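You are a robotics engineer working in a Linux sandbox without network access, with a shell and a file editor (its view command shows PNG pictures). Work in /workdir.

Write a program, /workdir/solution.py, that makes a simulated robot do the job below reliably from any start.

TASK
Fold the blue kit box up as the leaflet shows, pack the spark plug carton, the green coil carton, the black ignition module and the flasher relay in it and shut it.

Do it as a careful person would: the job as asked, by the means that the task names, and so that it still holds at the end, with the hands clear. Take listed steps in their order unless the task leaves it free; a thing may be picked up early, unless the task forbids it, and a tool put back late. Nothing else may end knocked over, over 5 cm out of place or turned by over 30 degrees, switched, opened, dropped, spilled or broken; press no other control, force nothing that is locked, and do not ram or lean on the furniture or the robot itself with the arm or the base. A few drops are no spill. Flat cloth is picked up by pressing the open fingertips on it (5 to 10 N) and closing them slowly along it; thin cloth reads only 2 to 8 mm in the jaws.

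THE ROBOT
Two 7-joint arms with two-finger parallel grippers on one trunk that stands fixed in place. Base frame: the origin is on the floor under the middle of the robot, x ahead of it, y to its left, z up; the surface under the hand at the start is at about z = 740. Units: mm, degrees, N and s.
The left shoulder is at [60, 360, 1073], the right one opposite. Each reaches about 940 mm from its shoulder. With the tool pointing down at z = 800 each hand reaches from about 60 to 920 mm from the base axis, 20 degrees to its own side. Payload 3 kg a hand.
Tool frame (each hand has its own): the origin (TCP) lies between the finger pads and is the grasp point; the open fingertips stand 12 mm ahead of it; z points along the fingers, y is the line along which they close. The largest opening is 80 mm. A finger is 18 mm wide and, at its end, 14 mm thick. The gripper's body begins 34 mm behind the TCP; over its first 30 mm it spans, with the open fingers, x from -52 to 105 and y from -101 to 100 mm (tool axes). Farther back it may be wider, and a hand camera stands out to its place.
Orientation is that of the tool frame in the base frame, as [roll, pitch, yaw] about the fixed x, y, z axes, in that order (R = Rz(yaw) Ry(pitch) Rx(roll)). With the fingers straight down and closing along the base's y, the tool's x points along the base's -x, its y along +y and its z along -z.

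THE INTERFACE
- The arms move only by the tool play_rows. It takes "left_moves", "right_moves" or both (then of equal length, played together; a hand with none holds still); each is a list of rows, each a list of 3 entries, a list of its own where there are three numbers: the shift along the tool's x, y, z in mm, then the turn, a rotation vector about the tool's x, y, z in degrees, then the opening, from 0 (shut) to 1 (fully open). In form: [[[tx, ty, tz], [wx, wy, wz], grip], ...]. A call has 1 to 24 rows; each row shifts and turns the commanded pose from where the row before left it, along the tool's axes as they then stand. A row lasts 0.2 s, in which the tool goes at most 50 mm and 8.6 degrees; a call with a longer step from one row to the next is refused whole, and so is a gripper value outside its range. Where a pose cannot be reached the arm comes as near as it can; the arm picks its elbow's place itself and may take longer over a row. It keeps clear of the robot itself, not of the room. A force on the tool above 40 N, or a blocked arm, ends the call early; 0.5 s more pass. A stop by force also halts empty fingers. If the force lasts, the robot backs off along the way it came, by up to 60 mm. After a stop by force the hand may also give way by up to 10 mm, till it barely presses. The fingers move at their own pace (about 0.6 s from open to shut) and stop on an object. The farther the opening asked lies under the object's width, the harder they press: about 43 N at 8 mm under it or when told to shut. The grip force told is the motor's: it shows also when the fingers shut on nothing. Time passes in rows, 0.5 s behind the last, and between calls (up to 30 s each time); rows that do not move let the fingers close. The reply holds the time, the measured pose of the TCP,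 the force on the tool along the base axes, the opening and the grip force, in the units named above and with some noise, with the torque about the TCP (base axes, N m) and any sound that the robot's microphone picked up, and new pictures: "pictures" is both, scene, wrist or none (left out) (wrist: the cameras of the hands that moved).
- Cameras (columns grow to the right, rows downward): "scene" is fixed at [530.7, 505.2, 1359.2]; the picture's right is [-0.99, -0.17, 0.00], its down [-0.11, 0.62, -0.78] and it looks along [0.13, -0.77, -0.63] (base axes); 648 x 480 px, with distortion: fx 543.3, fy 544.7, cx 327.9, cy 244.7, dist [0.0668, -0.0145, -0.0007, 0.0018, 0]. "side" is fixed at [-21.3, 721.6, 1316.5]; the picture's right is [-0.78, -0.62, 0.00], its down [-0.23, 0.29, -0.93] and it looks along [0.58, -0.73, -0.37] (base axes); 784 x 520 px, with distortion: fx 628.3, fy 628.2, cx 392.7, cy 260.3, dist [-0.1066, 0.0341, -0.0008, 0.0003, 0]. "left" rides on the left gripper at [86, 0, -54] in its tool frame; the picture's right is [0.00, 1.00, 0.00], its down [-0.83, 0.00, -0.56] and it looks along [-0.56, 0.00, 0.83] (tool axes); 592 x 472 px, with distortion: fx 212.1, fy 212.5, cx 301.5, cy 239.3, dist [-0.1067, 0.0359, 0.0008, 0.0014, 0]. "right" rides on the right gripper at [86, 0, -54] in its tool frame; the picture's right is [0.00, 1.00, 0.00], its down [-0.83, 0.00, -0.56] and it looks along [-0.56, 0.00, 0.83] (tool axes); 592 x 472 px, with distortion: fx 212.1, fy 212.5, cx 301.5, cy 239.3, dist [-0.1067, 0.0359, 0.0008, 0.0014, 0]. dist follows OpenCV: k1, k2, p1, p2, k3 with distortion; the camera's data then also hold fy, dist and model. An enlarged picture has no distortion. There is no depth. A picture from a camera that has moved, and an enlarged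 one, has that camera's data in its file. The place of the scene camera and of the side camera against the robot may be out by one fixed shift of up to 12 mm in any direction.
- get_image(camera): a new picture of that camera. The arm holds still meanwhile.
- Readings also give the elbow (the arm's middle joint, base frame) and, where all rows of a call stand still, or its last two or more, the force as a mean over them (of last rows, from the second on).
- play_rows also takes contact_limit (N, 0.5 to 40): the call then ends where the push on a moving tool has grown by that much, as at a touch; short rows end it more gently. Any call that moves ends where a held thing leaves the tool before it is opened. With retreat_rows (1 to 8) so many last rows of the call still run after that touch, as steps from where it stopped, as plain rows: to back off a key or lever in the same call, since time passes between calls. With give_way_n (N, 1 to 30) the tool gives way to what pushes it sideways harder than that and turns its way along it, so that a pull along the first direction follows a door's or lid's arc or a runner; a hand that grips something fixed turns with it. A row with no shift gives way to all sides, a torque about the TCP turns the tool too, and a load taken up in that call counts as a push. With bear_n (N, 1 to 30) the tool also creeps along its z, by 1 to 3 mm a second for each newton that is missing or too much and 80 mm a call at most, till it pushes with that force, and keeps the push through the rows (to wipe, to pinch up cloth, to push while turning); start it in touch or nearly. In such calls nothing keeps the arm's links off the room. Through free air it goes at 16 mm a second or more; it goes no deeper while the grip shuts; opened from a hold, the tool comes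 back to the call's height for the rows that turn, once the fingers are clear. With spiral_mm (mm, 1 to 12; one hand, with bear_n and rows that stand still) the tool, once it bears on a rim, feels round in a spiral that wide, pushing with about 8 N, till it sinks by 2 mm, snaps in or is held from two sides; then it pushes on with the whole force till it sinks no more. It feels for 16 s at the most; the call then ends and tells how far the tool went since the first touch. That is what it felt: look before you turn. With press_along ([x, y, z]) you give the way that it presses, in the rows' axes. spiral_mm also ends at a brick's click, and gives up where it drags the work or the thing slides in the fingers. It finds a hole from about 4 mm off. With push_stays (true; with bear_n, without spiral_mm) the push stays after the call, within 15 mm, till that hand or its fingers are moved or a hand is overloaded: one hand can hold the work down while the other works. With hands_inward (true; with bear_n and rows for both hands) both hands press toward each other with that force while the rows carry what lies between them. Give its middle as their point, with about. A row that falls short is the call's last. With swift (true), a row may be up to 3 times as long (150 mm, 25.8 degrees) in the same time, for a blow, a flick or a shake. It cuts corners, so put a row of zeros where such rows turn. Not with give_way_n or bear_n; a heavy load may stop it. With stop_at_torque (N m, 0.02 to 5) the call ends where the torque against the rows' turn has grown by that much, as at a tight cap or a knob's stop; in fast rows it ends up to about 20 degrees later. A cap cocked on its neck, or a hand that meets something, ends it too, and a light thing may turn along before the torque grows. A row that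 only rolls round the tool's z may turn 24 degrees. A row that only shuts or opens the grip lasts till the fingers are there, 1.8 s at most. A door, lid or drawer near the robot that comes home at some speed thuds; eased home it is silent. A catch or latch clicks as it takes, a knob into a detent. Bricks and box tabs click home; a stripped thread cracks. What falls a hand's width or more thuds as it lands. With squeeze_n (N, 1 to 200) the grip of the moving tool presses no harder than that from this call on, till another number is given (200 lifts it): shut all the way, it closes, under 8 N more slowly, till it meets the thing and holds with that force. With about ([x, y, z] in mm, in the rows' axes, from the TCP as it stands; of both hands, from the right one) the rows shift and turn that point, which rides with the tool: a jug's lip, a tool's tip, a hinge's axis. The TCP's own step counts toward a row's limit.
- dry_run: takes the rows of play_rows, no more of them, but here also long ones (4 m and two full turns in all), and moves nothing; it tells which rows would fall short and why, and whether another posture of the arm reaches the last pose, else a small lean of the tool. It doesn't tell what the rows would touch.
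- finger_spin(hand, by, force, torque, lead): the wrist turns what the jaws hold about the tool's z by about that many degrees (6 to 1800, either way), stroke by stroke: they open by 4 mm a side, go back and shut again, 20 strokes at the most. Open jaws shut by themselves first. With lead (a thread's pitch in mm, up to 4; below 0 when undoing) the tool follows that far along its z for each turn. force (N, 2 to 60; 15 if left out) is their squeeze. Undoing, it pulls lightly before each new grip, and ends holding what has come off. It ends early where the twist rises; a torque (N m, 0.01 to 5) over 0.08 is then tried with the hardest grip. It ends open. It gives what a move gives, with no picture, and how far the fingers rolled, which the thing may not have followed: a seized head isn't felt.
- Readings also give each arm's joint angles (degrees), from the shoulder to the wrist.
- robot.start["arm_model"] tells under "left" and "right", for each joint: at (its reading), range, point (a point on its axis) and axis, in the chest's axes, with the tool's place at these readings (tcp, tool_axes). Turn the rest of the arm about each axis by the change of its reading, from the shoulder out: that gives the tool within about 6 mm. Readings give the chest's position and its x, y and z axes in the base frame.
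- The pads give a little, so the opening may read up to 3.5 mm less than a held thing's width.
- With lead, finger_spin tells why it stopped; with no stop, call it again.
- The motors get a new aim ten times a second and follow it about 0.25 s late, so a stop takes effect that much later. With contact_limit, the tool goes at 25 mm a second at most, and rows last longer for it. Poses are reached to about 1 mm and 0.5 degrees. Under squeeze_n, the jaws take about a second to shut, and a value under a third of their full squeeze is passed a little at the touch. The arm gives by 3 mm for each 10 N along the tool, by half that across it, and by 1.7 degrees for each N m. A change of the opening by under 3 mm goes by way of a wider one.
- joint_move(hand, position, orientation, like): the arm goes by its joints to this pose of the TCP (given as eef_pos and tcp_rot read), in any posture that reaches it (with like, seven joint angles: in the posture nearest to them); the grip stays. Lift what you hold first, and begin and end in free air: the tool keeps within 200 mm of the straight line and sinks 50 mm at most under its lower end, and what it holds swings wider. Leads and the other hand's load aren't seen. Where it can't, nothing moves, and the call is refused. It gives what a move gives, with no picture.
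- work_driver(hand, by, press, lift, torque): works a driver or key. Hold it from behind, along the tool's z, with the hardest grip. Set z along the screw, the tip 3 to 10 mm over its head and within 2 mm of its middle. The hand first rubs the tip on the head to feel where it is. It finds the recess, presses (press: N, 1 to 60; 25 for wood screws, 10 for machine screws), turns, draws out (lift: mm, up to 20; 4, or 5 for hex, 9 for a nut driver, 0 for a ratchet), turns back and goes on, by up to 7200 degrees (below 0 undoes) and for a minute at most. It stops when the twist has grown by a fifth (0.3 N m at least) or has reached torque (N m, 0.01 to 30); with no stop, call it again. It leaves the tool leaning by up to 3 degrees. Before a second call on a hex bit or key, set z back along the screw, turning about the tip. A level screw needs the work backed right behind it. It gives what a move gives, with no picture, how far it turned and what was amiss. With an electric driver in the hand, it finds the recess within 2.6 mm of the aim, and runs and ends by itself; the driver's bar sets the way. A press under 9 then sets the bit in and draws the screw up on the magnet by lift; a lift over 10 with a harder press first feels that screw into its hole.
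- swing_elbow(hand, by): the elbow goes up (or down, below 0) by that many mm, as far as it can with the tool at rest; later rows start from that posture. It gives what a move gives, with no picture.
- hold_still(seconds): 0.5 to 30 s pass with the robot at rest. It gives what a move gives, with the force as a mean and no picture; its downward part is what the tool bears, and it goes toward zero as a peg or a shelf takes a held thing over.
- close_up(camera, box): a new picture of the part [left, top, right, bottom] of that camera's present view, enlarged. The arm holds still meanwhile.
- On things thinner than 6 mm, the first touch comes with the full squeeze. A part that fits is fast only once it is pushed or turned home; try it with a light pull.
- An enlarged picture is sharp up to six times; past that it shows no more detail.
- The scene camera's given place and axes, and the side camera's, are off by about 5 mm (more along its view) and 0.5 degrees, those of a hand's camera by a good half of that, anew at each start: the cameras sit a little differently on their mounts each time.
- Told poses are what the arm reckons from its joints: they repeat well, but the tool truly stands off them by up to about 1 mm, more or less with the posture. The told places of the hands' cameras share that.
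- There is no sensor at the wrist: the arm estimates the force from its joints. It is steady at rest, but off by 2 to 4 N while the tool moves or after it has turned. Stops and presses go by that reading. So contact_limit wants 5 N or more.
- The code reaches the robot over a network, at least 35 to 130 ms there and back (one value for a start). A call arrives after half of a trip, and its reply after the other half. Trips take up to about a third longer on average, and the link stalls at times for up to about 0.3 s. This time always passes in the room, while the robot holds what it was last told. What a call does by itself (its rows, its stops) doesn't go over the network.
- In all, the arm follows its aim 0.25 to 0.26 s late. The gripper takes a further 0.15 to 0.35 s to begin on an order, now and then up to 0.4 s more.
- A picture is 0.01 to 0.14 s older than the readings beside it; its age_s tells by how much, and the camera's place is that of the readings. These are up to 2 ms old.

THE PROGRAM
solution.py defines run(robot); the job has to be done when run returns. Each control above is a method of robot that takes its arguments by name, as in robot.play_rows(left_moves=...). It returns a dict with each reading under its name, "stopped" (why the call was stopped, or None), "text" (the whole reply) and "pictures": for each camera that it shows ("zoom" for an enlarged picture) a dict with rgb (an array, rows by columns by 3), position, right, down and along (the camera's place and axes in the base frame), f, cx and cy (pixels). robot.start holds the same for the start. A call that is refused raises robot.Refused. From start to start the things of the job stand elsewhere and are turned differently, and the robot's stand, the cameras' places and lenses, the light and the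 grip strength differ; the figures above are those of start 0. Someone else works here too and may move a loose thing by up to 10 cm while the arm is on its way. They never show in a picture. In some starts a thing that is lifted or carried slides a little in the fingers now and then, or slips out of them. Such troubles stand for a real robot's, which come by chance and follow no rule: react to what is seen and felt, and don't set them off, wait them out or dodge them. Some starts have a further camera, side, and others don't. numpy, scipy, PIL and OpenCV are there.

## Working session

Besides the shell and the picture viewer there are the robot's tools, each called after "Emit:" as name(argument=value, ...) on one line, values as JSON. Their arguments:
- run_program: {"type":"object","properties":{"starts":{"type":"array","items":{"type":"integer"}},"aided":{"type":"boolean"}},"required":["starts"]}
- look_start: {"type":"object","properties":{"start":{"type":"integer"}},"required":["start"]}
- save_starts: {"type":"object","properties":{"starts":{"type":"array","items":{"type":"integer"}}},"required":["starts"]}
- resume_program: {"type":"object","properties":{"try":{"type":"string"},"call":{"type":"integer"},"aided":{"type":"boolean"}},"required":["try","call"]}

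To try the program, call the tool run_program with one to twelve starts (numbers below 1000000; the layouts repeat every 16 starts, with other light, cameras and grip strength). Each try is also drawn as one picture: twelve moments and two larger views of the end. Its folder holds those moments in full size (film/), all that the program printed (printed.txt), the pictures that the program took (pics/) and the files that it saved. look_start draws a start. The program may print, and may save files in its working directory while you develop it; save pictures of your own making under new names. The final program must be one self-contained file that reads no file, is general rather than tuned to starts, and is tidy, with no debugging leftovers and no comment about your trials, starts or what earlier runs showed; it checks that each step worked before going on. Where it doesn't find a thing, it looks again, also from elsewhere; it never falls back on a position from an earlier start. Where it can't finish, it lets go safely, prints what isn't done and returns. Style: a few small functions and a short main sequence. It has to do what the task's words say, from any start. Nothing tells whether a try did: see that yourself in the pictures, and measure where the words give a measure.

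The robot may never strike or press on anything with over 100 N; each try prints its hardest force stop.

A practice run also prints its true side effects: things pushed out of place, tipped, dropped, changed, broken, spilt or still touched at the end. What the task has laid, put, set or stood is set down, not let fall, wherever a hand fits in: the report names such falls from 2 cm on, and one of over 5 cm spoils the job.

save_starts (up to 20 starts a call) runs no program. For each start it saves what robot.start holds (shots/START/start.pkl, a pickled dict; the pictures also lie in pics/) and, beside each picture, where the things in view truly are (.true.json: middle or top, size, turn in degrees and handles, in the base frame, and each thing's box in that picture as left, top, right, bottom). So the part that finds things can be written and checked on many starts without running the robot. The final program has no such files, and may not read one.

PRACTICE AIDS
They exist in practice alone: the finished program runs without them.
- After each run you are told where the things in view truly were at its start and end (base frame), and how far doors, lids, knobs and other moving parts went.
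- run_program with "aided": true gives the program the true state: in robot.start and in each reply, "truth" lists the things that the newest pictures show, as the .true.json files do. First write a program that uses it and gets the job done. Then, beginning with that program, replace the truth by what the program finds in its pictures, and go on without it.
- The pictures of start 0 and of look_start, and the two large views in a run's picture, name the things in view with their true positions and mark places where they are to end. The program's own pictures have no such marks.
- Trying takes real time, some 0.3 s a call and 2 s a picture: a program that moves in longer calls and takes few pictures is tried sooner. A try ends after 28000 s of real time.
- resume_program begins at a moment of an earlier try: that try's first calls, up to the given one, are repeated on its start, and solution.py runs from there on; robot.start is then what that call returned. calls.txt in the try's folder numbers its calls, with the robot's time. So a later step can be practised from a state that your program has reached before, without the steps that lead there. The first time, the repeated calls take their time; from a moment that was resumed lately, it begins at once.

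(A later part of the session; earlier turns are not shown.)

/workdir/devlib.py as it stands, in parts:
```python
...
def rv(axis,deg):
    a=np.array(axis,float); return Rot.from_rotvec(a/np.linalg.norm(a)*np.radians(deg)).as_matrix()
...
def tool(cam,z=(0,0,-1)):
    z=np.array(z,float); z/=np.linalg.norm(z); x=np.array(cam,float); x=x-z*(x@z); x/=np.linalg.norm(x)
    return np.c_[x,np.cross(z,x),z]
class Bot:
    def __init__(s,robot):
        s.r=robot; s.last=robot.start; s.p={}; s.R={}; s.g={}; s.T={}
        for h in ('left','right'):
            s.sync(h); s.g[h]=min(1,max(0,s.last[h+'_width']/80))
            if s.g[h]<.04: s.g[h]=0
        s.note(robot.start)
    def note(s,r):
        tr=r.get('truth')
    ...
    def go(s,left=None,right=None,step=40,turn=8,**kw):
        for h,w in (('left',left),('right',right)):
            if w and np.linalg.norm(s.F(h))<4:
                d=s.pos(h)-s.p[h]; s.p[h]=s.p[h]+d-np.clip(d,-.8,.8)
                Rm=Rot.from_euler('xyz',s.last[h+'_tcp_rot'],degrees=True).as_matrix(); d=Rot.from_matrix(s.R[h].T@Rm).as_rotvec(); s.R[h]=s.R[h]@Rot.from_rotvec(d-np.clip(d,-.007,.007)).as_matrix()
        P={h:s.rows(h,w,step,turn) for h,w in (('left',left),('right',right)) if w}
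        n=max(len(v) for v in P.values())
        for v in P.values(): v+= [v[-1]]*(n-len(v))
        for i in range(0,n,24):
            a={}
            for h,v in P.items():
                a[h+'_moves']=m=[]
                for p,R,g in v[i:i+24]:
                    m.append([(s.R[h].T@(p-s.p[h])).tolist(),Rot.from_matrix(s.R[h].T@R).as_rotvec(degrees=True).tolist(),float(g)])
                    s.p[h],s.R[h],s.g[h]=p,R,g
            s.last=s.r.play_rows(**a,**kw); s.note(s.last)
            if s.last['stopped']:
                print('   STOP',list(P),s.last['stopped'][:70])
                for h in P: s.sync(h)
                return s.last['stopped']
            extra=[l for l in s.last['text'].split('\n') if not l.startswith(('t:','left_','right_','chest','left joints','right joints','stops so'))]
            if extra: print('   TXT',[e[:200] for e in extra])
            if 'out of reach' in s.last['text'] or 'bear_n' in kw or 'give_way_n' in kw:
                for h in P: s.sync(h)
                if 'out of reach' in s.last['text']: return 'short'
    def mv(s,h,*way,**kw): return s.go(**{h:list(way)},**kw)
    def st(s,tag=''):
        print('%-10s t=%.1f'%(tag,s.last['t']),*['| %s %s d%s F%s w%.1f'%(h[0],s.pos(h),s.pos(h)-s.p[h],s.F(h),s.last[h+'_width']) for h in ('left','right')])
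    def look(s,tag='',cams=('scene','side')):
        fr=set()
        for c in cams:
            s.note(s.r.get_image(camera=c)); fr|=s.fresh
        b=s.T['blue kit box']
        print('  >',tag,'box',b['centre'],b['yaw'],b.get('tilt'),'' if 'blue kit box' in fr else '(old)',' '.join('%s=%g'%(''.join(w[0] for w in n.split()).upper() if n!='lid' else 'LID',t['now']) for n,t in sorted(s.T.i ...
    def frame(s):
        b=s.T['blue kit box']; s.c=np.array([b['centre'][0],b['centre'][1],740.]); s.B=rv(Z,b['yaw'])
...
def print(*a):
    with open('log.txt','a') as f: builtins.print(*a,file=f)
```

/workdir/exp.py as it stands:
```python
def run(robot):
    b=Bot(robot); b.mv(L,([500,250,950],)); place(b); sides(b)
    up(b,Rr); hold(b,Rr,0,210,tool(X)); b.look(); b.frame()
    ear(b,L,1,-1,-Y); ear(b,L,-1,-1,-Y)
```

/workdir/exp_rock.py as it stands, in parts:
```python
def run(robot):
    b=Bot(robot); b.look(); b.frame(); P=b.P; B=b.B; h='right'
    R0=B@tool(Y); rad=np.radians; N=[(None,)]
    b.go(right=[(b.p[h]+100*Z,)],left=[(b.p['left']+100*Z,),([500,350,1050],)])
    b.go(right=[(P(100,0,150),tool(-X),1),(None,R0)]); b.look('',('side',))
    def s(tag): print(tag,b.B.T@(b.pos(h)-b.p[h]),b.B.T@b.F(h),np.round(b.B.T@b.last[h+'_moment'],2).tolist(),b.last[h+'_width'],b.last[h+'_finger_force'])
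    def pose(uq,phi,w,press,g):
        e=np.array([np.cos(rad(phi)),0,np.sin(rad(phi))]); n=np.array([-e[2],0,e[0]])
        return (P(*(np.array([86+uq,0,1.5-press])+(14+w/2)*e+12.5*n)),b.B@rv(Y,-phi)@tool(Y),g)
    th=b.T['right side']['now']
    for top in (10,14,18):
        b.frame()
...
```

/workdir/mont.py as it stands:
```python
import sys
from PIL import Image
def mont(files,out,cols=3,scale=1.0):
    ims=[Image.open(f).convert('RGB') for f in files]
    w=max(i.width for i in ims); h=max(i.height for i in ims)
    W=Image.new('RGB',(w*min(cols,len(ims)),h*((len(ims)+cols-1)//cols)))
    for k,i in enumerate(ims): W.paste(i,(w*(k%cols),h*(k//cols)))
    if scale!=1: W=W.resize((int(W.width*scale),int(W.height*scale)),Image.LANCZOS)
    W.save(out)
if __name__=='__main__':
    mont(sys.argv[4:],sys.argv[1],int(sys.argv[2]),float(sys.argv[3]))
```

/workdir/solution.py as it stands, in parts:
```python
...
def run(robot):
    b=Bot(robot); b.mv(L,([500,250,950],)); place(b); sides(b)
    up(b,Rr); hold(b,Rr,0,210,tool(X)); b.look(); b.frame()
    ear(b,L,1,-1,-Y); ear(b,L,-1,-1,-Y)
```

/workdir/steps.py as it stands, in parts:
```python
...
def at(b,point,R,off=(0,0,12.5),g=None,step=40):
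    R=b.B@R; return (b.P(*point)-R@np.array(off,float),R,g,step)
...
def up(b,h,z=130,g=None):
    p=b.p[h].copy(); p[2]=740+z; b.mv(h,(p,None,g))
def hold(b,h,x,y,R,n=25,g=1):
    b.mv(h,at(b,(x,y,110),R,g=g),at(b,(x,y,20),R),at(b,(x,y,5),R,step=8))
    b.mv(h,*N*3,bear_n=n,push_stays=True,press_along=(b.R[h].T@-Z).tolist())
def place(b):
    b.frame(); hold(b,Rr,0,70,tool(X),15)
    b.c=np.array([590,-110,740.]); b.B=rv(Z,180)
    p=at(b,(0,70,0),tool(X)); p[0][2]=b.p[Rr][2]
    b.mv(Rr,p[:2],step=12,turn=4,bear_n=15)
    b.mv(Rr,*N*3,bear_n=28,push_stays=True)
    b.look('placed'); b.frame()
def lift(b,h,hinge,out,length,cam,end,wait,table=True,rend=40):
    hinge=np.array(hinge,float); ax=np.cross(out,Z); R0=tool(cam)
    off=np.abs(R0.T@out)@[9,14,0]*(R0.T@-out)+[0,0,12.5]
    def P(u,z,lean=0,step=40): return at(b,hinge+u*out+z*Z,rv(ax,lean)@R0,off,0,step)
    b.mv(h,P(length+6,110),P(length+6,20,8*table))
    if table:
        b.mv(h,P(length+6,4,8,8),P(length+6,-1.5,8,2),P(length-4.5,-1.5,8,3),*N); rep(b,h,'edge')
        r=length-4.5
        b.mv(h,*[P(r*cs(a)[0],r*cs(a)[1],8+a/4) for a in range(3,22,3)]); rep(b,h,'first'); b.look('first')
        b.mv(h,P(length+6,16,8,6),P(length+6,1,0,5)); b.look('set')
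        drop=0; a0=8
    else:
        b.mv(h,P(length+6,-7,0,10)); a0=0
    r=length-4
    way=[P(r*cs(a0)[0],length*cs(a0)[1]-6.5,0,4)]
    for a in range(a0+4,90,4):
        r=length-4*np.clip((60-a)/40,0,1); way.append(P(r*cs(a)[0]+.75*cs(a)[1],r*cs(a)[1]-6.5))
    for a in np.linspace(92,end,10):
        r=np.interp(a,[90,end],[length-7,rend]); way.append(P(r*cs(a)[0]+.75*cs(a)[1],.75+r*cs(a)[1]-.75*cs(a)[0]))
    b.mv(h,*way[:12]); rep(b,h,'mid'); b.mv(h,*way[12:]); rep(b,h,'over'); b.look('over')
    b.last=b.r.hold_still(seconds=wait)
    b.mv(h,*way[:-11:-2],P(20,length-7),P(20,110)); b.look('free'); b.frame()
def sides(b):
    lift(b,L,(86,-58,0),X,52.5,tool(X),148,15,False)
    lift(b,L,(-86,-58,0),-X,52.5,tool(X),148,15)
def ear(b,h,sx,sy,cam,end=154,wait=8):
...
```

View /workdir/pics/a.png

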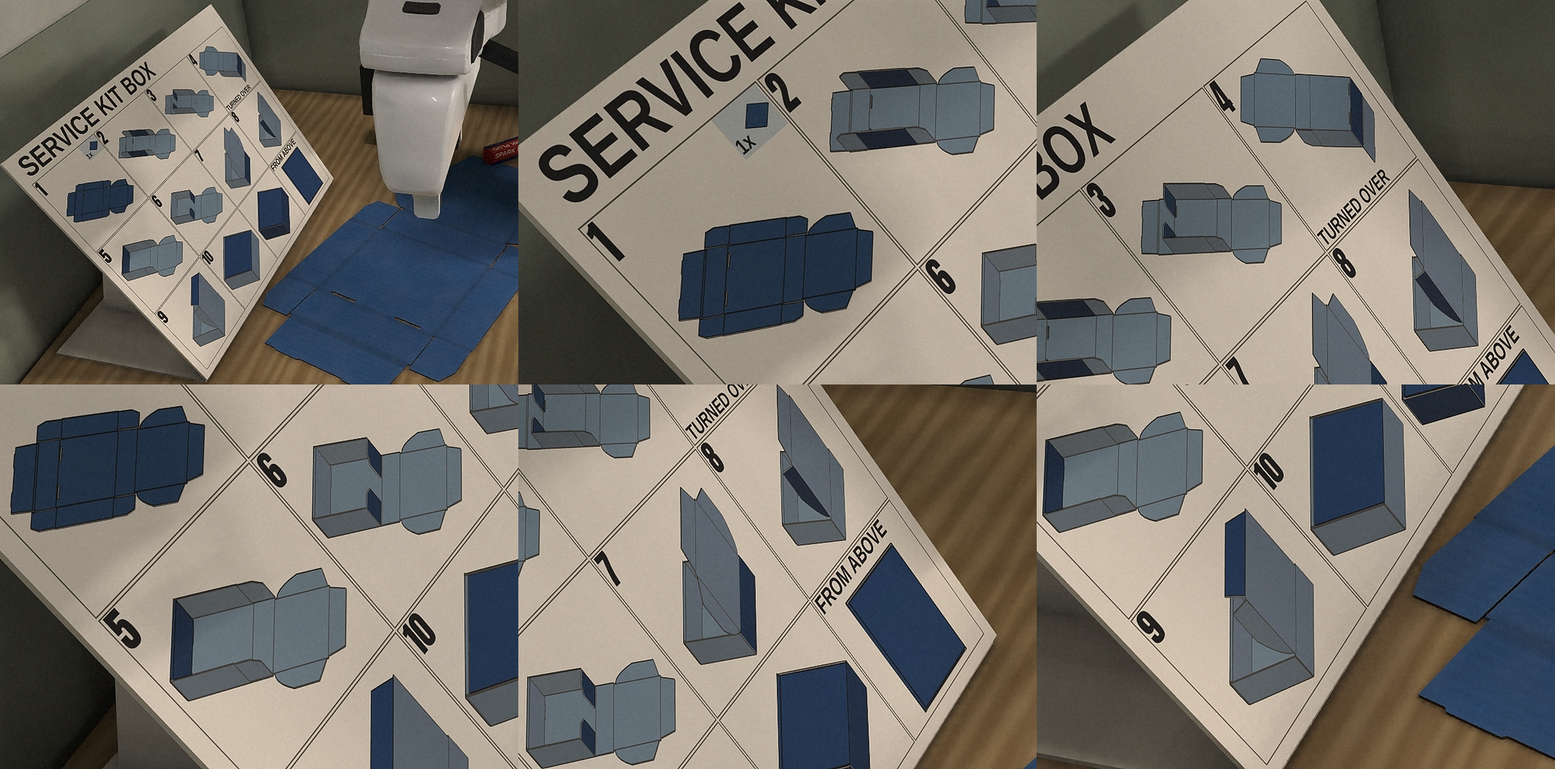

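```bash
cd /workdir && sed -i 's/X,52.5,tool(X),148/X,52.5,X,148/' steps.py && python3 - <<'E'
s=open('steps.py').read()
s=s.replace("""    b.mv(Rr,p[:2],step=12,turn=4,bear_n=15)
""","""    b.st('pre'); b.mv(Rr,p[:2],step=12,turn=4,bear_n=15); b.st('post'); print('want',p[0])
""")
open('steps.py','w').write(s)
E
cat > mk <<'E'
#!/bin/bash
cd /workdir; cat devlib.py steps.py exp.py > solution.py; python3 -c "import solution"
E
chmod +x mk; ./mk; cat runs/015_start8/calls.txt | cut -c1-300
```

```text
1 1.8 s play_rows
2 5.1 s play_rows
3 6.2 s play_rows
4 8.6 s play_rows
5 9.7 s play_rows
6 9.8 s get_image
7 9.8 s get_image
```

Emit:
run_program(starts=[8], aided=true)

```text
start 8: the program ran to its end; ended at 103 s after 56 calls; force stops 1, the hardest at 40 N; side effects: kit box lid is still touched; picture: runs/016_start8/film.png
truly, at the start (base frame, mm): blue kit box middle [692.0, -93.0, 741.0], turned 177.0 degrees; spark plug carton middle [876.0, -511.0, 752.0], turned -179.0 degrees; blue kit box inside top [692.0, -94.0, 742.0], turned 177.0 degrees; green coil carton middle [658.0, -501.0, 762.0], turned -29.0 degrees; black ignition module middle [590.0, 140.0, 751.0], turned 46.0 degrees; flasher relay middle [751.0, 150.0, 760.0], turned 35.0 degrees; blue kit box right front ear middle [586.0, 14.0, 741.0], turned to -0.0 degrees (shut 90.0, open 0.0); blue kit box right side middle [581.0, -87.0, 741.0], turned to -0.0 degrees (shut 90.0, open 0.0); blue kit box wall top middle [699.0, 36.0, 741.0], turned to -0.0 degrees (shut 90.0, open 0.0); blue kit box inner wall middle [700.0, 64.0, 741.0], turned to -0.0 degrees (shut 90.0, open 0.0); blue kit box front wall middle [697.0, 8.0, 741.0], turned to -0.0 degrees (shut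 90.0, open 0.0); blue kit box right lid wing middle [580.0, -289.0, 741.0], turned to 0.0 degrees (shut 90.0, open 0.0); blue kit box right back ear middle [576.0, -187.0, 741.0], turned to 0.0 degrees (shut 90.0, open 0.0); blue kit box lid flap middle [678.0, -383.0, 741.0], turned to 0.0 degrees (shut 90.0, open 0.0); blue kit box lid middle [683.0, -290.0, 741.0], turned to 0.0 degrees (shut 90.0, open 0.0); blue kit box back wall middle [687.0, -193.0, 741.0], turned to -0.0 degrees (shut 90.0, open 0.0)
truly, at the end (base frame, mm): blue kit box middle [638.0, -101.0, 741.0], turned 178.0 degrees; spark plug carton middle [876.0, -511.0, 752.0], turned -179.0 degrees; blue kit box inside top [638.0, -102.0, 742.0], turned 178.0 degrees; green coil carton middle [658.0, -501.0, 762.0], turned -29.0 degrees; black ignition module middle [590.0, 140.0, 751.0], turned 46.0 degrees; flasher relay middle [751.0, 150.0, 760.0], turned 35.0 degrees; blue kit box lid middle [631.0, -299.0, 741.0], turned to 0.0 degrees (shut 90.0, open 0.0); blue kit box lid flap middle [627.0, -391.0, 741.0], turned to 0.1 degrees (shut 90.0, open 0.0); blue kit box left lid wing middle [733.0, -306.0, 741.0], turned to 0.2 degrees (shut 90.0, open 0.0); blue kit box right lid wing middle [528.0, -298.0, 741.0], turned to 0.9 degrees (shut 90.0, open 0.0); blue kit box back wall middle [634.0, -202.0, 741.0], turned to -0.1 degrees (shut 90.0, open 0.0); blue kit box front wall middle [642.0, 0.0, 741.0], turned to -0.0 degrees (shut 90.0, open 0.0); blue kit box wall top middle [643.0, 28.0, 741.0], turned to 0.0 degrees (shut 90.0, open 0.0); blue kit box left front ear middle [754.0, -4.0, 741.0], turned to 0.2 degrees (shut 90.0, open 0.0); blue kit box inner wall middle [644.0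, 56.0, 741.0], turned to 0.0 degrees (shut 90.0, open 0.0); blue kit box left back ear middle [746.0, -205.0, 741.0], turned to 0.2 degrees (shut 90.0, open 0.0)
truly, parts that move: blue kit box right front ear turns from 90 (shut) to 0 (open) degrees: -0 at the start, -0 to 0.2 on the way, 0.1 at the end; blue kit box right side turns from 90 (shut) to 0 (open) degrees: -0 at the start, -0 to 0.3 on the way, 0.3 at the end; blue kit box wall top turns from 90 (shut) to 0 (open) degrees: -0 at the start, -0 to -0 on the way, 0 at the end; blue kit box inner wall turns from 90 (shut) to 0 (open) degrees: -0 at the start, -0 to -0 on the way, 0 at the end; blue kit box front wall turns from 90 (shut) to 0 (open) degrees: -0 at the start, -0 to -0 on the way, -0 at the end; blue kit box right lid wing turns from 90 (shut) to 0 (open) degrees: 0 at the start, 0 to 1 on the way, 0.9 at the end; blue kit box right back ear turns from 90 (shut) to 0 (open) degrees: 0 at the start, 0 to 0.3 on the way, 0.3 at the end; blue kit box lid flap turns from 90 (shut) to 0 (open) degrees: 0 at the start, 0 to 0.1 on the way, 0.1 at the end
```

```bash
cd /workdir && ./lg
```

```text
/workdir/runs/016_start8
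pre        t=6.3 | l [499.4 250.  949.8] d[-0.6  0.  -0.2] F[ 0.9  0.8 -0.3] w80.0 | r [ 689.1 -162.2  754.4] d[0. 0. 0.] F[-3.6 -2.2 14.2] w80.0
   STOP ['right'] stopped in row 8 (right hand): the force on the tool passed its limit 
post       t=8.4 | l [499.7 249.9 949.5] d[-0.3 -0.1 -0.5] F[ 0.8  0.1 -0.4] w80.0 | r [ 624.2 -173.8  754.8] d[0. 0. 0.] F[ 0.3 -0.9 -0.4] w80.0
want [ 590.  -180.   754.4]
  > placed box [637.0, -101.0, 741.0] 178.0 0  RLW=1
   TXT ['left hand out of reach, approached as far as the arm can: row 7 (row 7: the arm would meet the other arm; short by 20.0 mm and 0.0 degrees)']
   TXT ['left hand out of reach, approached as far as the arm can: row 1 (row 1: the arm would meet the other arm; short by 7.0 mm and 0.0 degrees)']
   TXT ['left hand out of reach, approached as far as the arm can: row 1 (row 1: the arm would meet the other arm; short by 3.0 mm and 0.0 degrees)']
mid      l d [0. 0. 0.] F [-0.1 -0.  -0.3] w 0.0 27.9 t 13.8
   TXT ['left hand out of reach, approached as far as the arm can: row 1 (row 1: the arm would meet the other arm; short by 37.0 mm and 0.0 degrees)']
over     l d [0. 0. 0.] F [ 0.  -0.2 -0.2] w 0.0 28.6 t 14.6
  > over box [637.0, -101.0, 741.0] 178.0 0  RLW=1
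   TXT ['left hand out of reach, approached as far as the arm can: row 1 (row 1: the arm would meet the other arm; short by 37.0 mm and 0.0 degrees)']
  > free box [637.0, -101.0, 741.0] 178.0 0  RLW=1
   TXT ['left hand out of reach, approached as far as the arm can: row 1 (row 1: the arm would meet the other arm; short by 39.0 mm and 0.0 degrees)']
   TXT ['left hand out of reach, approached as far as the arm can: row 1 (row 1: the arm would meet the other arm; short by 8.0 mm and 0.0 degrees)']
edge     l d [0. 0. 0.] F [ 0.2  0.  -1. ] w 0.0 28.0 t 32.7
   TXT ['left hand out of reach, approached as far as the arm can: row 1 (row 1: the arm would meet the other arm; short by 36.0 mm and 1.0 degrees)']
first    l d [0. 0. 0.] F [ 0.3 -0.1 -1.1] w 0.0 27.6 t 33.5
  > first box [637.0, -101.0, 741.0] 178.0 0  RLW=1
   TXT ['left hand out of reach, approached as far as the arm can: row 1 (row 1: the arm would meet the other arm; short by 6.0 mm and 0.0 degrees)']
  > set box [637.0, -101.0, 741.0] 178.0 0  RLW=1
   TXT ['left hand out of reach, approached as far as the arm can: row 1 (row 1: the arm would meet the other arm; short by 4.0 mm and 0.0 degrees)']
mid      l d [0. 0. 0.] F [ 0.4 -0.1 -1. ] w 0.0 27.7 t 35.2
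   TXT ['left hand out of reach, approached as far as the arm can: row 1 (row 1: the arm would meet the other arm; short by 37.0 mm and 0.0 degrees)']
over     l d [0. 0. 0.] F [ 0.2  0.1 -1.1] w 0.0 27.4 t 35.9
  > over box [637.0, -101.0, 741.0] 178.0 0  RLW=1
   TXT ['left hand out of reach, approached as far as the arm can: row 1 (row 1: the arm would meet the other arm; short by 35.0 mm and 0.0 degrees)']
  > free box [638.0, -101.0, 741.0] 178.0 0  RLW=1
  >  box [637.0, -101.0, 741.0] 178.0 0  RLW=1
pinch    l d [ 0.6 -0.3 -0.7] F [-0.9 -0.6 -1.4] w 0.0 0.2 t 63.3
bent     l d [ 0.5 -0.9 -0.5] F [-1.4 -0.1 -0.3] w 0.0 0.0 t 67.8
[2.9, 55.2, 42.9, 95.5, -47.5, 49.4, -179.5]
  > bent box [638.0, -101.0, 741.0] 178.0 0  RLW=0.9
  > free box [638.0, -101.0, 741.0] 178.0 0  RLW=0.9
pinch    l d [ 1.2 -0.6 -1.3] F [-0.3 -1.4 -0.9] w 0.0 21.0 t 86.0
bent     l d [ 0.9 -0.8 -1.1] F [-0.   0.8 -0.1] w 0.0 20.5 t 90.6
[38.8, 65.2, -8.9, 57.8, 10.1, 57.8, 91.8]
  > bent box [638.0, -101.0, 741.0] 178.0 0  RLW=0.9
  > free box [638.0, -101.0, 741.0] 178.0 0  RLW=0.9
```

View /workdir/runs/016_start8/film.png

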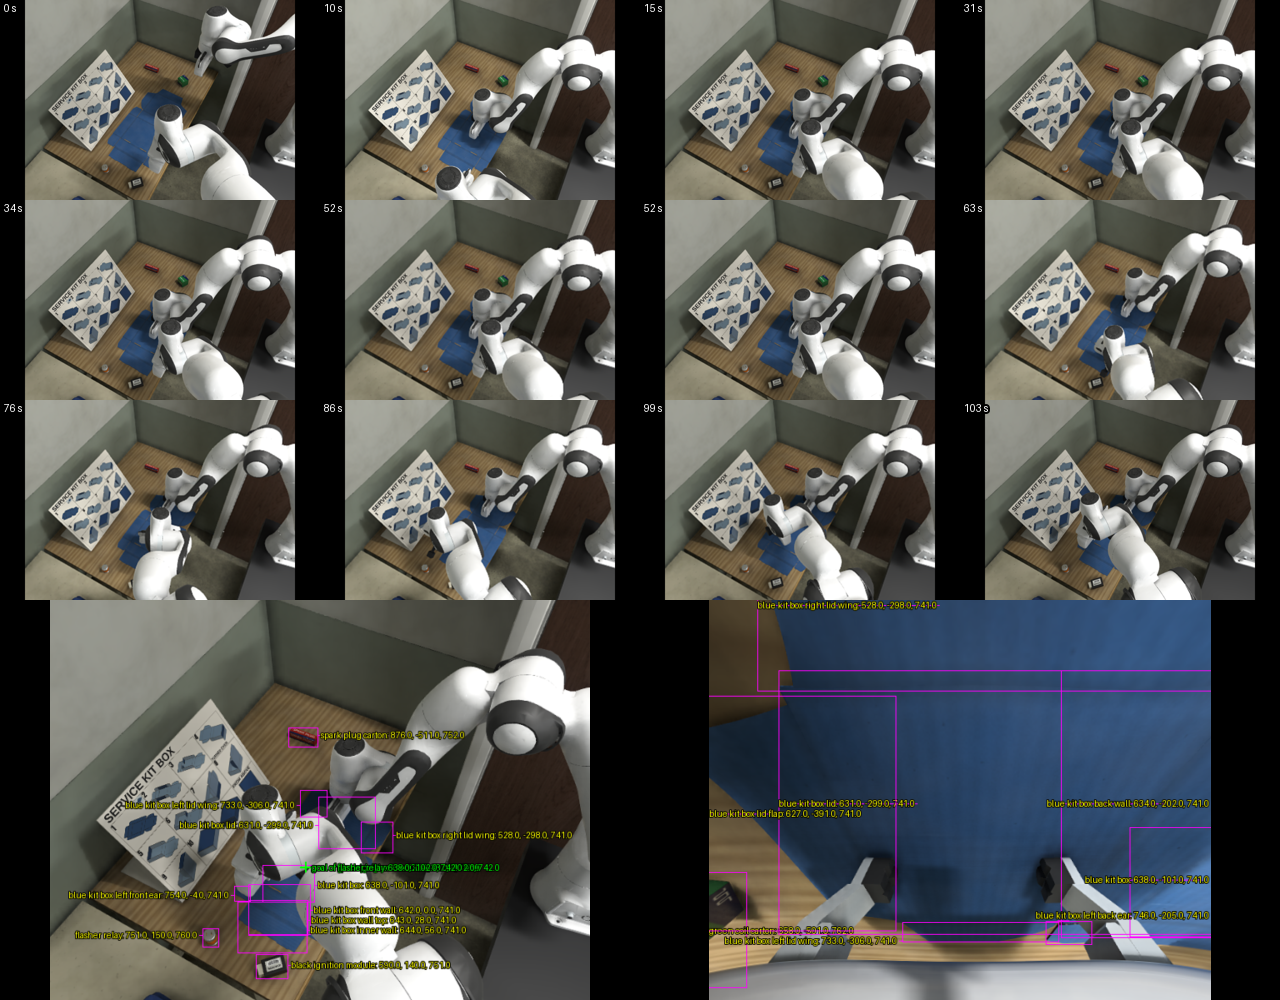

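```bash
cd /workdir && python3 - <<'E'
s=open('steps.py').read()
a=s.index('def place'); e=s.index('def lift')
s=s[:a]+'''def place(b):
    b.frame(); hold(b,Rr,0,105,tool(X),6)
    b.c=np.array([590,-110,740.]); b.B=rv(Z,180)
    p=at(b,(0,105,0),tool(X)); p[0][2]=b.p[Rr][2]
    b.st('pre'); b.mv(Rr,p[:2],step=8,turn=3,bear_n=6); b.st('post'); print('want',p[0])
    b.mv(Rr,*N*5,bear_n=28,push_stays=True)
    b.look('placed'); b.frame()
'''+s[e:]
s=s.replace('-58,0)','-50,0)')
open('steps.py','w').write(s)
s=open('devlib.py').read()
s=s.replace("if 'out of reach' in s.last['text']: return 'short'","if 'out of reach' in s.last['text']: raise Short()")
s=s.replace("class Bot:","class Short(Exception): pass\nclass Bot:")
s+='''def run(robot):
    try: main(Bot(robot))
    except Short: print('SHORT')
'''
open('devlib.py','w').write(s)
E
cat > exp.py <<'E'
def main(b):
    b.mv(L,([500,250,950],)); place(b); sides(b)
    up(b,Rr); hold(b,Rr,0,210,tool(X)); b.look(); b.frame()
    ear(b,L,1,-1,-Y); ear(b,L,-1,-1,-Y)
E
./mk
```

```text
(no output)
```

Emit:
run_program(starts=[8], aided=true)

```text
start 8: the program ran to its end; ended at 13 s after 8 calls; force stops 0; side effects: kit box is still touched; kit box lid is still touched; picture: runs/017_start8/film.png
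truly, at the start (base frame, mm): blue kit box middle [692.0, -93.0, 741.0], turned 177.0 degrees; spark plug carton middle [876.0, -511.0, 752.0], turned -179.0 degrees; blue kit box inside top [692.0, -94.0, 742.0], turned 177.0 degrees; green coil carton middle [658.0, -501.0, 762.0], turned -29.0 degrees; black ignition module middle [590.0, 140.0, 751.0], turned 46.0 degrees; flasher relay middle [751.0, 150.0, 760.0], turned 35.0 degrees; blue kit box right front ear middle [586.0, 14.0, 741.0], turned to -0.0 degrees (shut 90.0, open 0.0); blue kit box right side middle [581.0, -87.0, 741.0], turned to -0.0 degrees (shut 90.0, open 0.0); blue kit box wall top middle [699.0, 36.0, 741.0], turned to -0.0 degrees (shut 90.0, open 0.0); blue kit box inner wall middle [700.0, 64.0, 741.0], turned to -0.0 degrees (shut 90.0, open 0.0); blue kit box front wall middle [697.0, 8.0, 741.0], turned to -0.0 degrees (shut 90.0, open 0.0); blue kit box right lid wing middle [580.0, -289.0, 741.0], turned to 0.0 degrees (shut 90.0, open 0.0); blue kit box right back ear middle [576.0, -187.0, 741.0], turned to 0.0 degrees (shut 90.0, open 0.0); blue kit box lid flap middle [678.0, -383.0, 741.0], turned to 0.0 degrees (shut 90.0, open 0.0); blue kit box lid middle [683.0, -290.0, 741.0], turned to 0.0 degrees (shut 90.0, open 0.0); blue kit box back wall middle [687.0, -193.0, 741.0], turned to -0.0 degrees (shut 90.0, open 0.0)
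truly, at the end (base frame, mm): blue kit box middle [632.0, -103.0, 741.0], turned 176.0 degrees; spark plug carton middle [876.0, -511.0, 752.0], turned -179.0 degrees; blue kit box inside top [632.0, -104.0, 742.0], turned 176.0 degrees; green coil carton middle [658.0, -501.0, 762.0], turned -29.0 degrees; black ignition module middle [590.0, 140.0, 751.0], turned 46.0 degrees; flasher relay middle [751.0, 150.0, 760.0], turned 35.0 degrees; blue kit box back wall middle [625.0, -204.0, 741.0], turned to 0.0 degrees (shut 90.0, open 0.0); blue kit box right back ear middle [514.0, -195.0, 741.0], turned to 0.1 degrees (shut 90.0, open 0.0); blue kit box lid middle [618.0, -300.0, 741.0], turned to 0.0 degrees (shut 90.0, open 0.0); blue kit box right lid wing middle [516.0, -297.0, 741.0], turned to 0.2 degrees (shut 90.0, open 0.0); blue kit box right front ear middle [528.0, 6.0, 741.0], turned to 0.0 degrees (shut 90.0, open 0.0); blue kit box right side middle [520.0, -95.0, 741.0], turned to 0.1 degrees (shut 90.0, open 0.0); blue kit box left back ear middle [737.0, -211.0, 741.0], turned to 0.1 degrees (shut 90.0, open 0.0); blue kit box left lid wing middle [721.0, -311.0, 741.0], turned to 0.1 degrees (shut 90.0, open 0.0); blue kit box lid flap middle [612.0, -393.0, 741.0], turned to 0.0 degrees (shut 90.0, open 0.0); blue kit box left side middle [744.0, -111.0, 741.0], turned to 0.1 degrees (shut 90.0, open 0.0)
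truly, parts that move: blue kit box right front ear turns from 90 (shut) to 0 (open) degrees: -0 at the start, -0 to -0 on the way, 0 at the end; blue kit box right side turns from 90 (shut) to 0 (open) degrees: -0 at the start, -0 to 0.1 on the way, 0.1 at the end; blue kit box wall top turns from 90 (shut) to 0 (open) degrees: -0 at the start, -0 to -0 on the way, -0 at the end; blue kit box inner wall turns from 90 (shut) to 0 (open) degrees: -0 at the start, -0 to -0 on the way, -0 at the end; blue kit box front wall turns from 90 (shut) to 0 (open) degrees: -0 at the start, -0 to -0 on the way, -0 at the end; blue kit box right lid wing turns from 90 (shut) to 0 (open) degrees: 0 at the start, 0 to 0.2 on the way, 0.2 at the end; blue kit box right back ear turns from 90 (shut) to 0 (open) degrees: 0 at the start, 0 to 0.1 on the way, 0.1 at the end; blue kit box lid flap turns from 90 (shut) to 0 (open) degrees: 0 at the start, 0 to 0 on the way, 0 at the end
```

```bash
cd /workdir && ./lg
```

```text
/workdir/runs/017_start8
pre        t=6.3 | l [499.7 250.  949.6] d[-0.3  0.  -0.4] F[ 0.6  0.5 -0.2] w80.0 | r [ 686.7 -197.8  754.6] d[0. 0. 0.] F[-0.3 -1.4  3.2] w79.9
post       t=9.4 | l [499.7 250.  949.6] d[-0.3  0.  -0.4] F[ 0.2 -0.6 -0.6] w80.0 | r [ 591.5 -214.5  754.4] d[0. 0. 0.] F[3.5 0.1 5.6] w80.0
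want [ 590.  -215.   754.6]
  > placed box [632.0, -103.0, 741.0] 176.0 0  
   TXT ['left hand out of reach, approached as far as the arm can: row 8 (row 8: the arm would meet the other arm; short by 31.0 mm and 0.0 degrees)']
SHORT
```

```bash
cd /workdir && cat > exp.py <<'E'
import re
def probe(b,h,ways):
    p,R=b.p[h],b.R[h]; m=[]
    for q,Q in ways:
        m.append([(R.T@(np.array(q)-p)).tolist(),Rot.from_matrix(R.T@Q).as_rotvec(degrees=True).tolist(),0]); p,R=np.array(q),Q
    return b.r.dry_run(**{h+'_moves':m})['text']
def gap(b):
    print('elbows',b.last['left_elbow'],b.last['right_elbow'],b.last['left_joint angles'],b.last['right_joint angles'])
    y0=b.p[Rr][1]; x0=b.p[Rr][0]
    for lean in (0,10):
      for z in (0,50,110):
        o=[]
        for dx in (-155,-100,-45,45,100,155):
            R=rv(X,-lean)@tool(-X)
            t=probe(b,L,[([x0+dx,y0+350,753+z],R),([x0+dx,y0,753+z],R)])
            m=re.search(r'short by ([\d.]+)',t); o.append(float(m.group(1)) if m else t[:60])
        print(lean,z,o)
def main(b):
    b.mv(L,([500,250,950],))
    for lean,n,d in ((0,10,30),(12,6,30),(-12,6,30),(25,6,-30),(25,12,30)):
        b.frame(); R=rv(Y,lean)@tool(X)
        b.mv(Rr,at(b,(0,60,40),R),at(b,(0,60,8),R,step=8)); pa=(b.R[Rr].T@-Z).tolist()
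        b.mv(Rr,*N*5,bear_n=n,press_along=pa); b.look('a'); b.st()
        b.mv(Rr,(b.p[Rr]-d*X,),step=6,bear_n=n,press_along=pa); b.st(); b.look('lean %d n %d'%(lean,n)); up(b,Rr,40)
    b.frame(); hold(b,Rr,0,105,tool(X),6); up(b,Rr,16)
    gap(b)
    for h in (L,Rr):
        b.last=b.r.swing_elbow(hand=h,by=-100); print(b.last['text'][-200:])
    gap(b)
    for h in (L,Rr):
        b.last=b.r.swing_elbow(hand=h,by=-100)
    gap(b)
E
./mk
```

```text
(no output)
```

Emit:
run_program(starts=[8], aided=true)

```text
start 8: the program ran to its end; ended at 50 s after 156 calls; force stops 0; side effects: none; picture: runs/018_start8/film.png
truly, at the start (base frame, mm): blue kit box middle [692.0, -93.0, 741.0], turned 177.0 degrees; spark plug carton middle [876.0, -511.0, 752.0], turned -179.0 degrees; blue kit box inside top [692.0, -94.0, 742.0], turned 177.0 degrees; green coil carton middle [658.0, -501.0, 762.0], turned -29.0 degrees; black ignition module middle [590.0, 140.0, 751.0], turned 46.0 degrees; flasher relay middle [751.0, 150.0, 760.0], turned 35.0 degrees; blue kit box right front ear middle [586.0, 14.0, 741.0], turned to -0.0 degrees (shut 90.0, open 0.0); blue kit box right side middle [581.0, -87.0, 741.0], turned to -0.0 degrees (shut 90.0, open 0.0); blue kit box wall top middle [699.0, 36.0, 741.0], turned to -0.0 degrees (shut 90.0, open 0.0); blue kit box inner wall middle [700.0, 64.0, 741.0], turned to -0.0 degrees (shut 90.0, open 0.0); blue kit box front wall middle [697.0, 8.0, 741.0], turned to -0.0 degrees (shut 90.0, open 0.0); blue kit box right lid wing middle [580.0, -289.0, 741.0], turned to 0.0 degrees (shut 90.0, open 0.0); blue kit box right back ear middle [576.0, -187.0, 741.0], turned to 0.0 degrees (shut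 90.0, open 0.0); blue kit box lid flap middle [678.0, -383.0, 741.0], turned to 0.0 degrees (shut 90.0, open 0.0); blue kit box lid middle [683.0, -290.0, 741.0], turned to 0.0 degrees (shut 90.0, open 0.0); blue kit box back wall middle [687.0, -193.0, 741.0], turned to -0.0 degrees (shut 90.0, open 0.0)
truly, at the end (base frame, mm): blue kit box middle [635.0, -88.0, 741.0], turned 177.0 degrees; spark plug carton middle [876.0, -511.0, 752.0], turned -179.0 degrees; blue kit box inside top [635.0, -90.0, 742.0], turned 177.0 degrees; green coil carton middle [658.0, -501.0, 762.0], turned -29.0 degrees; black ignition module middle [590.0, 140.0, 751.0], turned 46.0 degrees; flasher relay middle [751.0, 150.0, 760.0], turned 35.0 degrees; blue kit box back wall middle [629.0, -189.0, 741.0], turned to 0.0 degrees (shut 90.0, open 0.0); blue kit box lid middle [624.0, -286.0, 741.0], turned to -0.0 degrees (shut 90.0, open 0.0); blue kit box right back ear middle [518.0, -182.0, 741.0], turned to 0.2 degrees (shut 90.0, open 0.0); blue kit box left back ear middle [741.0, -195.0, 741.0], turned to 0.2 degrees (shut 90.0, open 0.0); blue kit box right lid wing middle [521.0, -283.0, 741.0], turned to 0.1 degrees (shut 90.0, open 0.0); blue kit box left lid wing middle [726.0, -295.0, 741.0], turned to 0.2 degrees (shut 90.0, open 0.0); blue kit box right side middle [523.0, -82.0, 741.0], turned to 0.2 degrees (shut 90.0, open 0.0); blue kit box left side middle [747.0, -95.0, 741.0], turned to 0.2 degrees (shut 90.0, open 0.0); blue kit box lid flap middle [618.0, -378.0, 741.0], turned to 0.0 degrees (shut 90.0, open 0.0); blue kit box front wall middle [641.0, 12.0, 741.0], turned to 0.0 degrees (shut 90.0, open 0.0)
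truly, parts that move: blue kit box right front ear turns from 90 (shut) to 0 (open) degrees: -0 at the start, -0 to 0.1 on the way, 0.1 at the end; blue kit box right side turns from 90 (shut) to 0 (open) degrees: -0 at the start, -0 to 0.2 on the way, 0.2 at the end; blue kit box wall top turns from 90 (shut) to 0 (open) degrees: -0 at the start, -0 to -0 on the way, 0 at the end; blue kit box inner wall turns from 90 (shut) to 0 (open) degrees: -0 at the start, -0 to -0 on the way, -0 at the end; blue kit box front wall turns from 90 (shut) to 0 (open) degrees: -0 at the start, -0 to 0.1 on the way, 0 at the end; blue kit box right lid wing turns from 90 (shut) to 0 (open) degrees: 0 at the start, 0 to 0.2 on the way, 0.1 at the end; blue kit box right back ear turns from 90 (shut) to 0 (open) degrees: 0 at the start, 0 to 0.2 on the way, 0.2 at the end; blue kit box lid flap turns from 90 (shut) to 0 (open) degrees: 0 at the start, 0 to 0 on the way, 0 at the end
```

```bash
cd /workdir && ./lg
```

```text
/workdir/runs/018_start8
  > a box [693.0, -93.0, 741.0] 177.0 0  
           t=6.9 | l [499.5 250.  949.8] d[-0.5  0.  -0.2] F[ 1.1  0.5 -0.2] w80.0 | r [ 688.9 -152.5  754.5] d[0. 0. 0.] F[-3.4 -2.4 10.4] w80.0
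           t=8.5 | l [499.7 250.  949.7] d[-0.3  0.  -0.3] F[ 1.   0.1 -0.5] w80.0 | r [ 662.  -152.4  754.4] d[0. 0. 0.] F[ 4.3 -0.2  8.6] w80.0
  > lean 0 n 10 box [674.0, -92.0, 741.0] 177.0 0  
  > a box [674.0, -92.0, 741.0] 177.0 0  
           t=12.9 | l [499.7 250.  949.7] d[-0.3  0.  -0.3] F[ 0.  -0.5  0.5] w80.0 | r [ 667.8 -152.   755.8] d[0. 0. 0.] F[-0.9 -1.6  6.2] w79.9
           t=14.5 | l [499.7 249.9 949.7] d[-0.3 -0.1 -0.3] F[0.  0.2 0.8] w80.0 | r [ 639.2 -151.9  755.8] d[0. 0. 0.] F[ 2.7 -1.7  8.1] w80.0
  > lean 12 n 6 box [654.0, -92.0, 741.0] 177.0 0  
  > a box [654.0, -92.0, 741.0] 177.0 0  
           t=18.9 | l [499.7 249.9 949.7] d[-0.3 -0.1 -0.3] F[-0.1  0.  -0.6] w80.0 | r [ 653.1 -152.6  755.9] d[0. 0. 0.] F[-1.3 -0.9  5. ] w80.0
           t=20.5 | l [499.8 250.  949.6] d[-0.2  0.  -0.4] F[-0.3 -0.1 -0.5] w80.0 | r [ 623.4 -152.1  756.1] d[0. 0. 0.] F[ 1.  -1.1  5.7] w80.0
  > lean -12 n 6 box [635.0, -91.0, 741.0] 177.0 0  
  > a box [635.0, -91.0, 741.0] 177.0 0  
           t=25.4 | l [499.9 249.9 949.8] d[-0.1 -0.1 -0.2] F[ 0.2 -0.1 -0.7] w80.0 | r [ 625.8 -150.1  757. ] d[0. 0. 0.] F[-1.5 -1.6  5.8] w80.0
           t=27.1 | l [499.9 249.9 949.8] d[-0.1 -0.1 -0.2] F[ 0.7  0.2 -1.1] w80.0 | r [ 654.9 -150.7  756.9] d[0. 0. 0.] F[-3.2 -1.4  5.9] w79.9
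  > lean 25 n 6 box [660.0, -91.0, 741.0] 177.0 0  
  > a box [660.0, -91.0, 741.0] 177.0 0  
           t=31.0 | l [499.8 249.9 949.9] d[-0.2 -0.1 -0.1] F[ 0.4 -0.2 -1.1] w80.0 | r [ 652.6 -151.2  756.9] d[0. 0. 0.] F[-3.6 -2.2 10.9] w80.0
           t=32.7 | l [499.9 249.9 949.8] d[-0.1 -0.1 -0.2] F[ 0.1  0.  -1. ] w80.0 | r [ 625.9 -150.   756.8] d[0. 0. 0.] F[ 5.6 -0.6 12.7] w79.9
  > lean 25 n 12 box [636.0, -89.0, 741.0] 177.0 0  
elbows [112.1, 348.1, 1395.1] [313.9, -300.0, 1269.1] [16.5, -5.2, -2.5, 144.7, -0.3, 40.5, 14.3] [11.9, 38.4, 4.0, 115.3, -5.9, 26.6, 23.2]
0 0 [129.0, 144.0, 128.0, 130.0, 125.0, 216.0]
0 50 [146.0, 179.0, 135.0, 130.0, 114.0, 200.0]
0 110 [183.0, 204.0, 163.0, 138.0, 101.0, 194.0]
10 0 [94.0, 108.0, 88.0, 99.0, 96.0, 183.0]
10 50 [145.0, 172.0, 120.0, 131.0, 86.0, 168.0]
10 110 [171.0, 189.0, 150.0, 127.0, 66.0, 159.0]
_joint angles: [11.9, 38.4, 4.0, 115.3, -5.9, 26.6, 23.2]
right_elbow: [313.9, -300.0, 1269.1]
chest position: [0.1, 0.2, 1073.0]
chest axes: [[1.0, 0.0, 0.0], [0.0, 1.0, -0.0001], [0.0, 0.0001, 1.0]]
: [[1.0, -0.0002, 0.0], [0.0002, 1.0, -0.0003], [0.0, 0.0003, 1.0]]
stops so far: 1
stopped (right hand): the arm was blocked (forearm on something outside); the commanded pose is now the measured one
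elbows [178.0, 572.9, 1291.1] [339.9, -472.9, 1196.9] [99.4, -48.2, -83.3, 140.1, -56.2, 62.9, 53.7] [-34.4, 58.1, 52.0, 110.6, -65.4, 48.0, 57.8]
0 0 [68.0, 76.0, 89.0, 89.0, 120.0, 211.0]
0 50 [92.0, 107.0, 131.0, 128.0, 120.0, 200.0]
0 110 [120.0, 138.0, 140.0, 140.0, 101.0, 191.0]
10 0 [33.0, 42.0, 55.0, 55.0, 88.0, 184.0]
10 50 [85.0, 104.0, 117.0, 116.0, 88.0, 165.0]
10 110 [109.0, 122.0, 130.0, 130.0, 65.0, 159.0]
elbows [204.1, 623.0, 1202.0] [340.1, -464.0, 1205.0] [103.0, -68.1, -81.8, 138.4, -69.3, 79.0, 61.0] [-32.5, 56.1, 49.9, 110.8, -63.1, 46.2, 56.9]
0 0 [73.0, 80.0, 89.0, 96.0, 130.0, 217.0]
0 50 [92.0, 108.0, 134.0, 128.0, 130.0, 200.0]
0 110 [125.0, 140.0, 142.0, 141.0, 101.0, 190.0]
10 0 [37.0, 44.0, 77.0, 77.0, 109.0, 185.0]
10 50 [89.0, 105.0, 119.0, 116.0, 98.0, 170.0]
10 110 [113.0, 124.0, 133.0, 130.0, 67.0, 160.0]
```

```bash
cd /workdir && ls runs/018_start8/film runs/018_start8; python3 mont.py pics/a.png 2 1 $(ls runs/018_start8/film/* | tail -2) shots/8/pics/000_side.png shots/8/pics/000_right.png
```

```text
runs/018_start8:
calls.txt
film
film.png
log.txt
pics
printed.txt
solution.py

runs/018_start8/film:
00_0s.png
01_5s.png
02_9s.png
03_13s.png
04_15s.png
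05_21s.png
06_25s.png
07_31s.png
08_33s.png
09_38s.png
10_49s.png
11_50s.png
```

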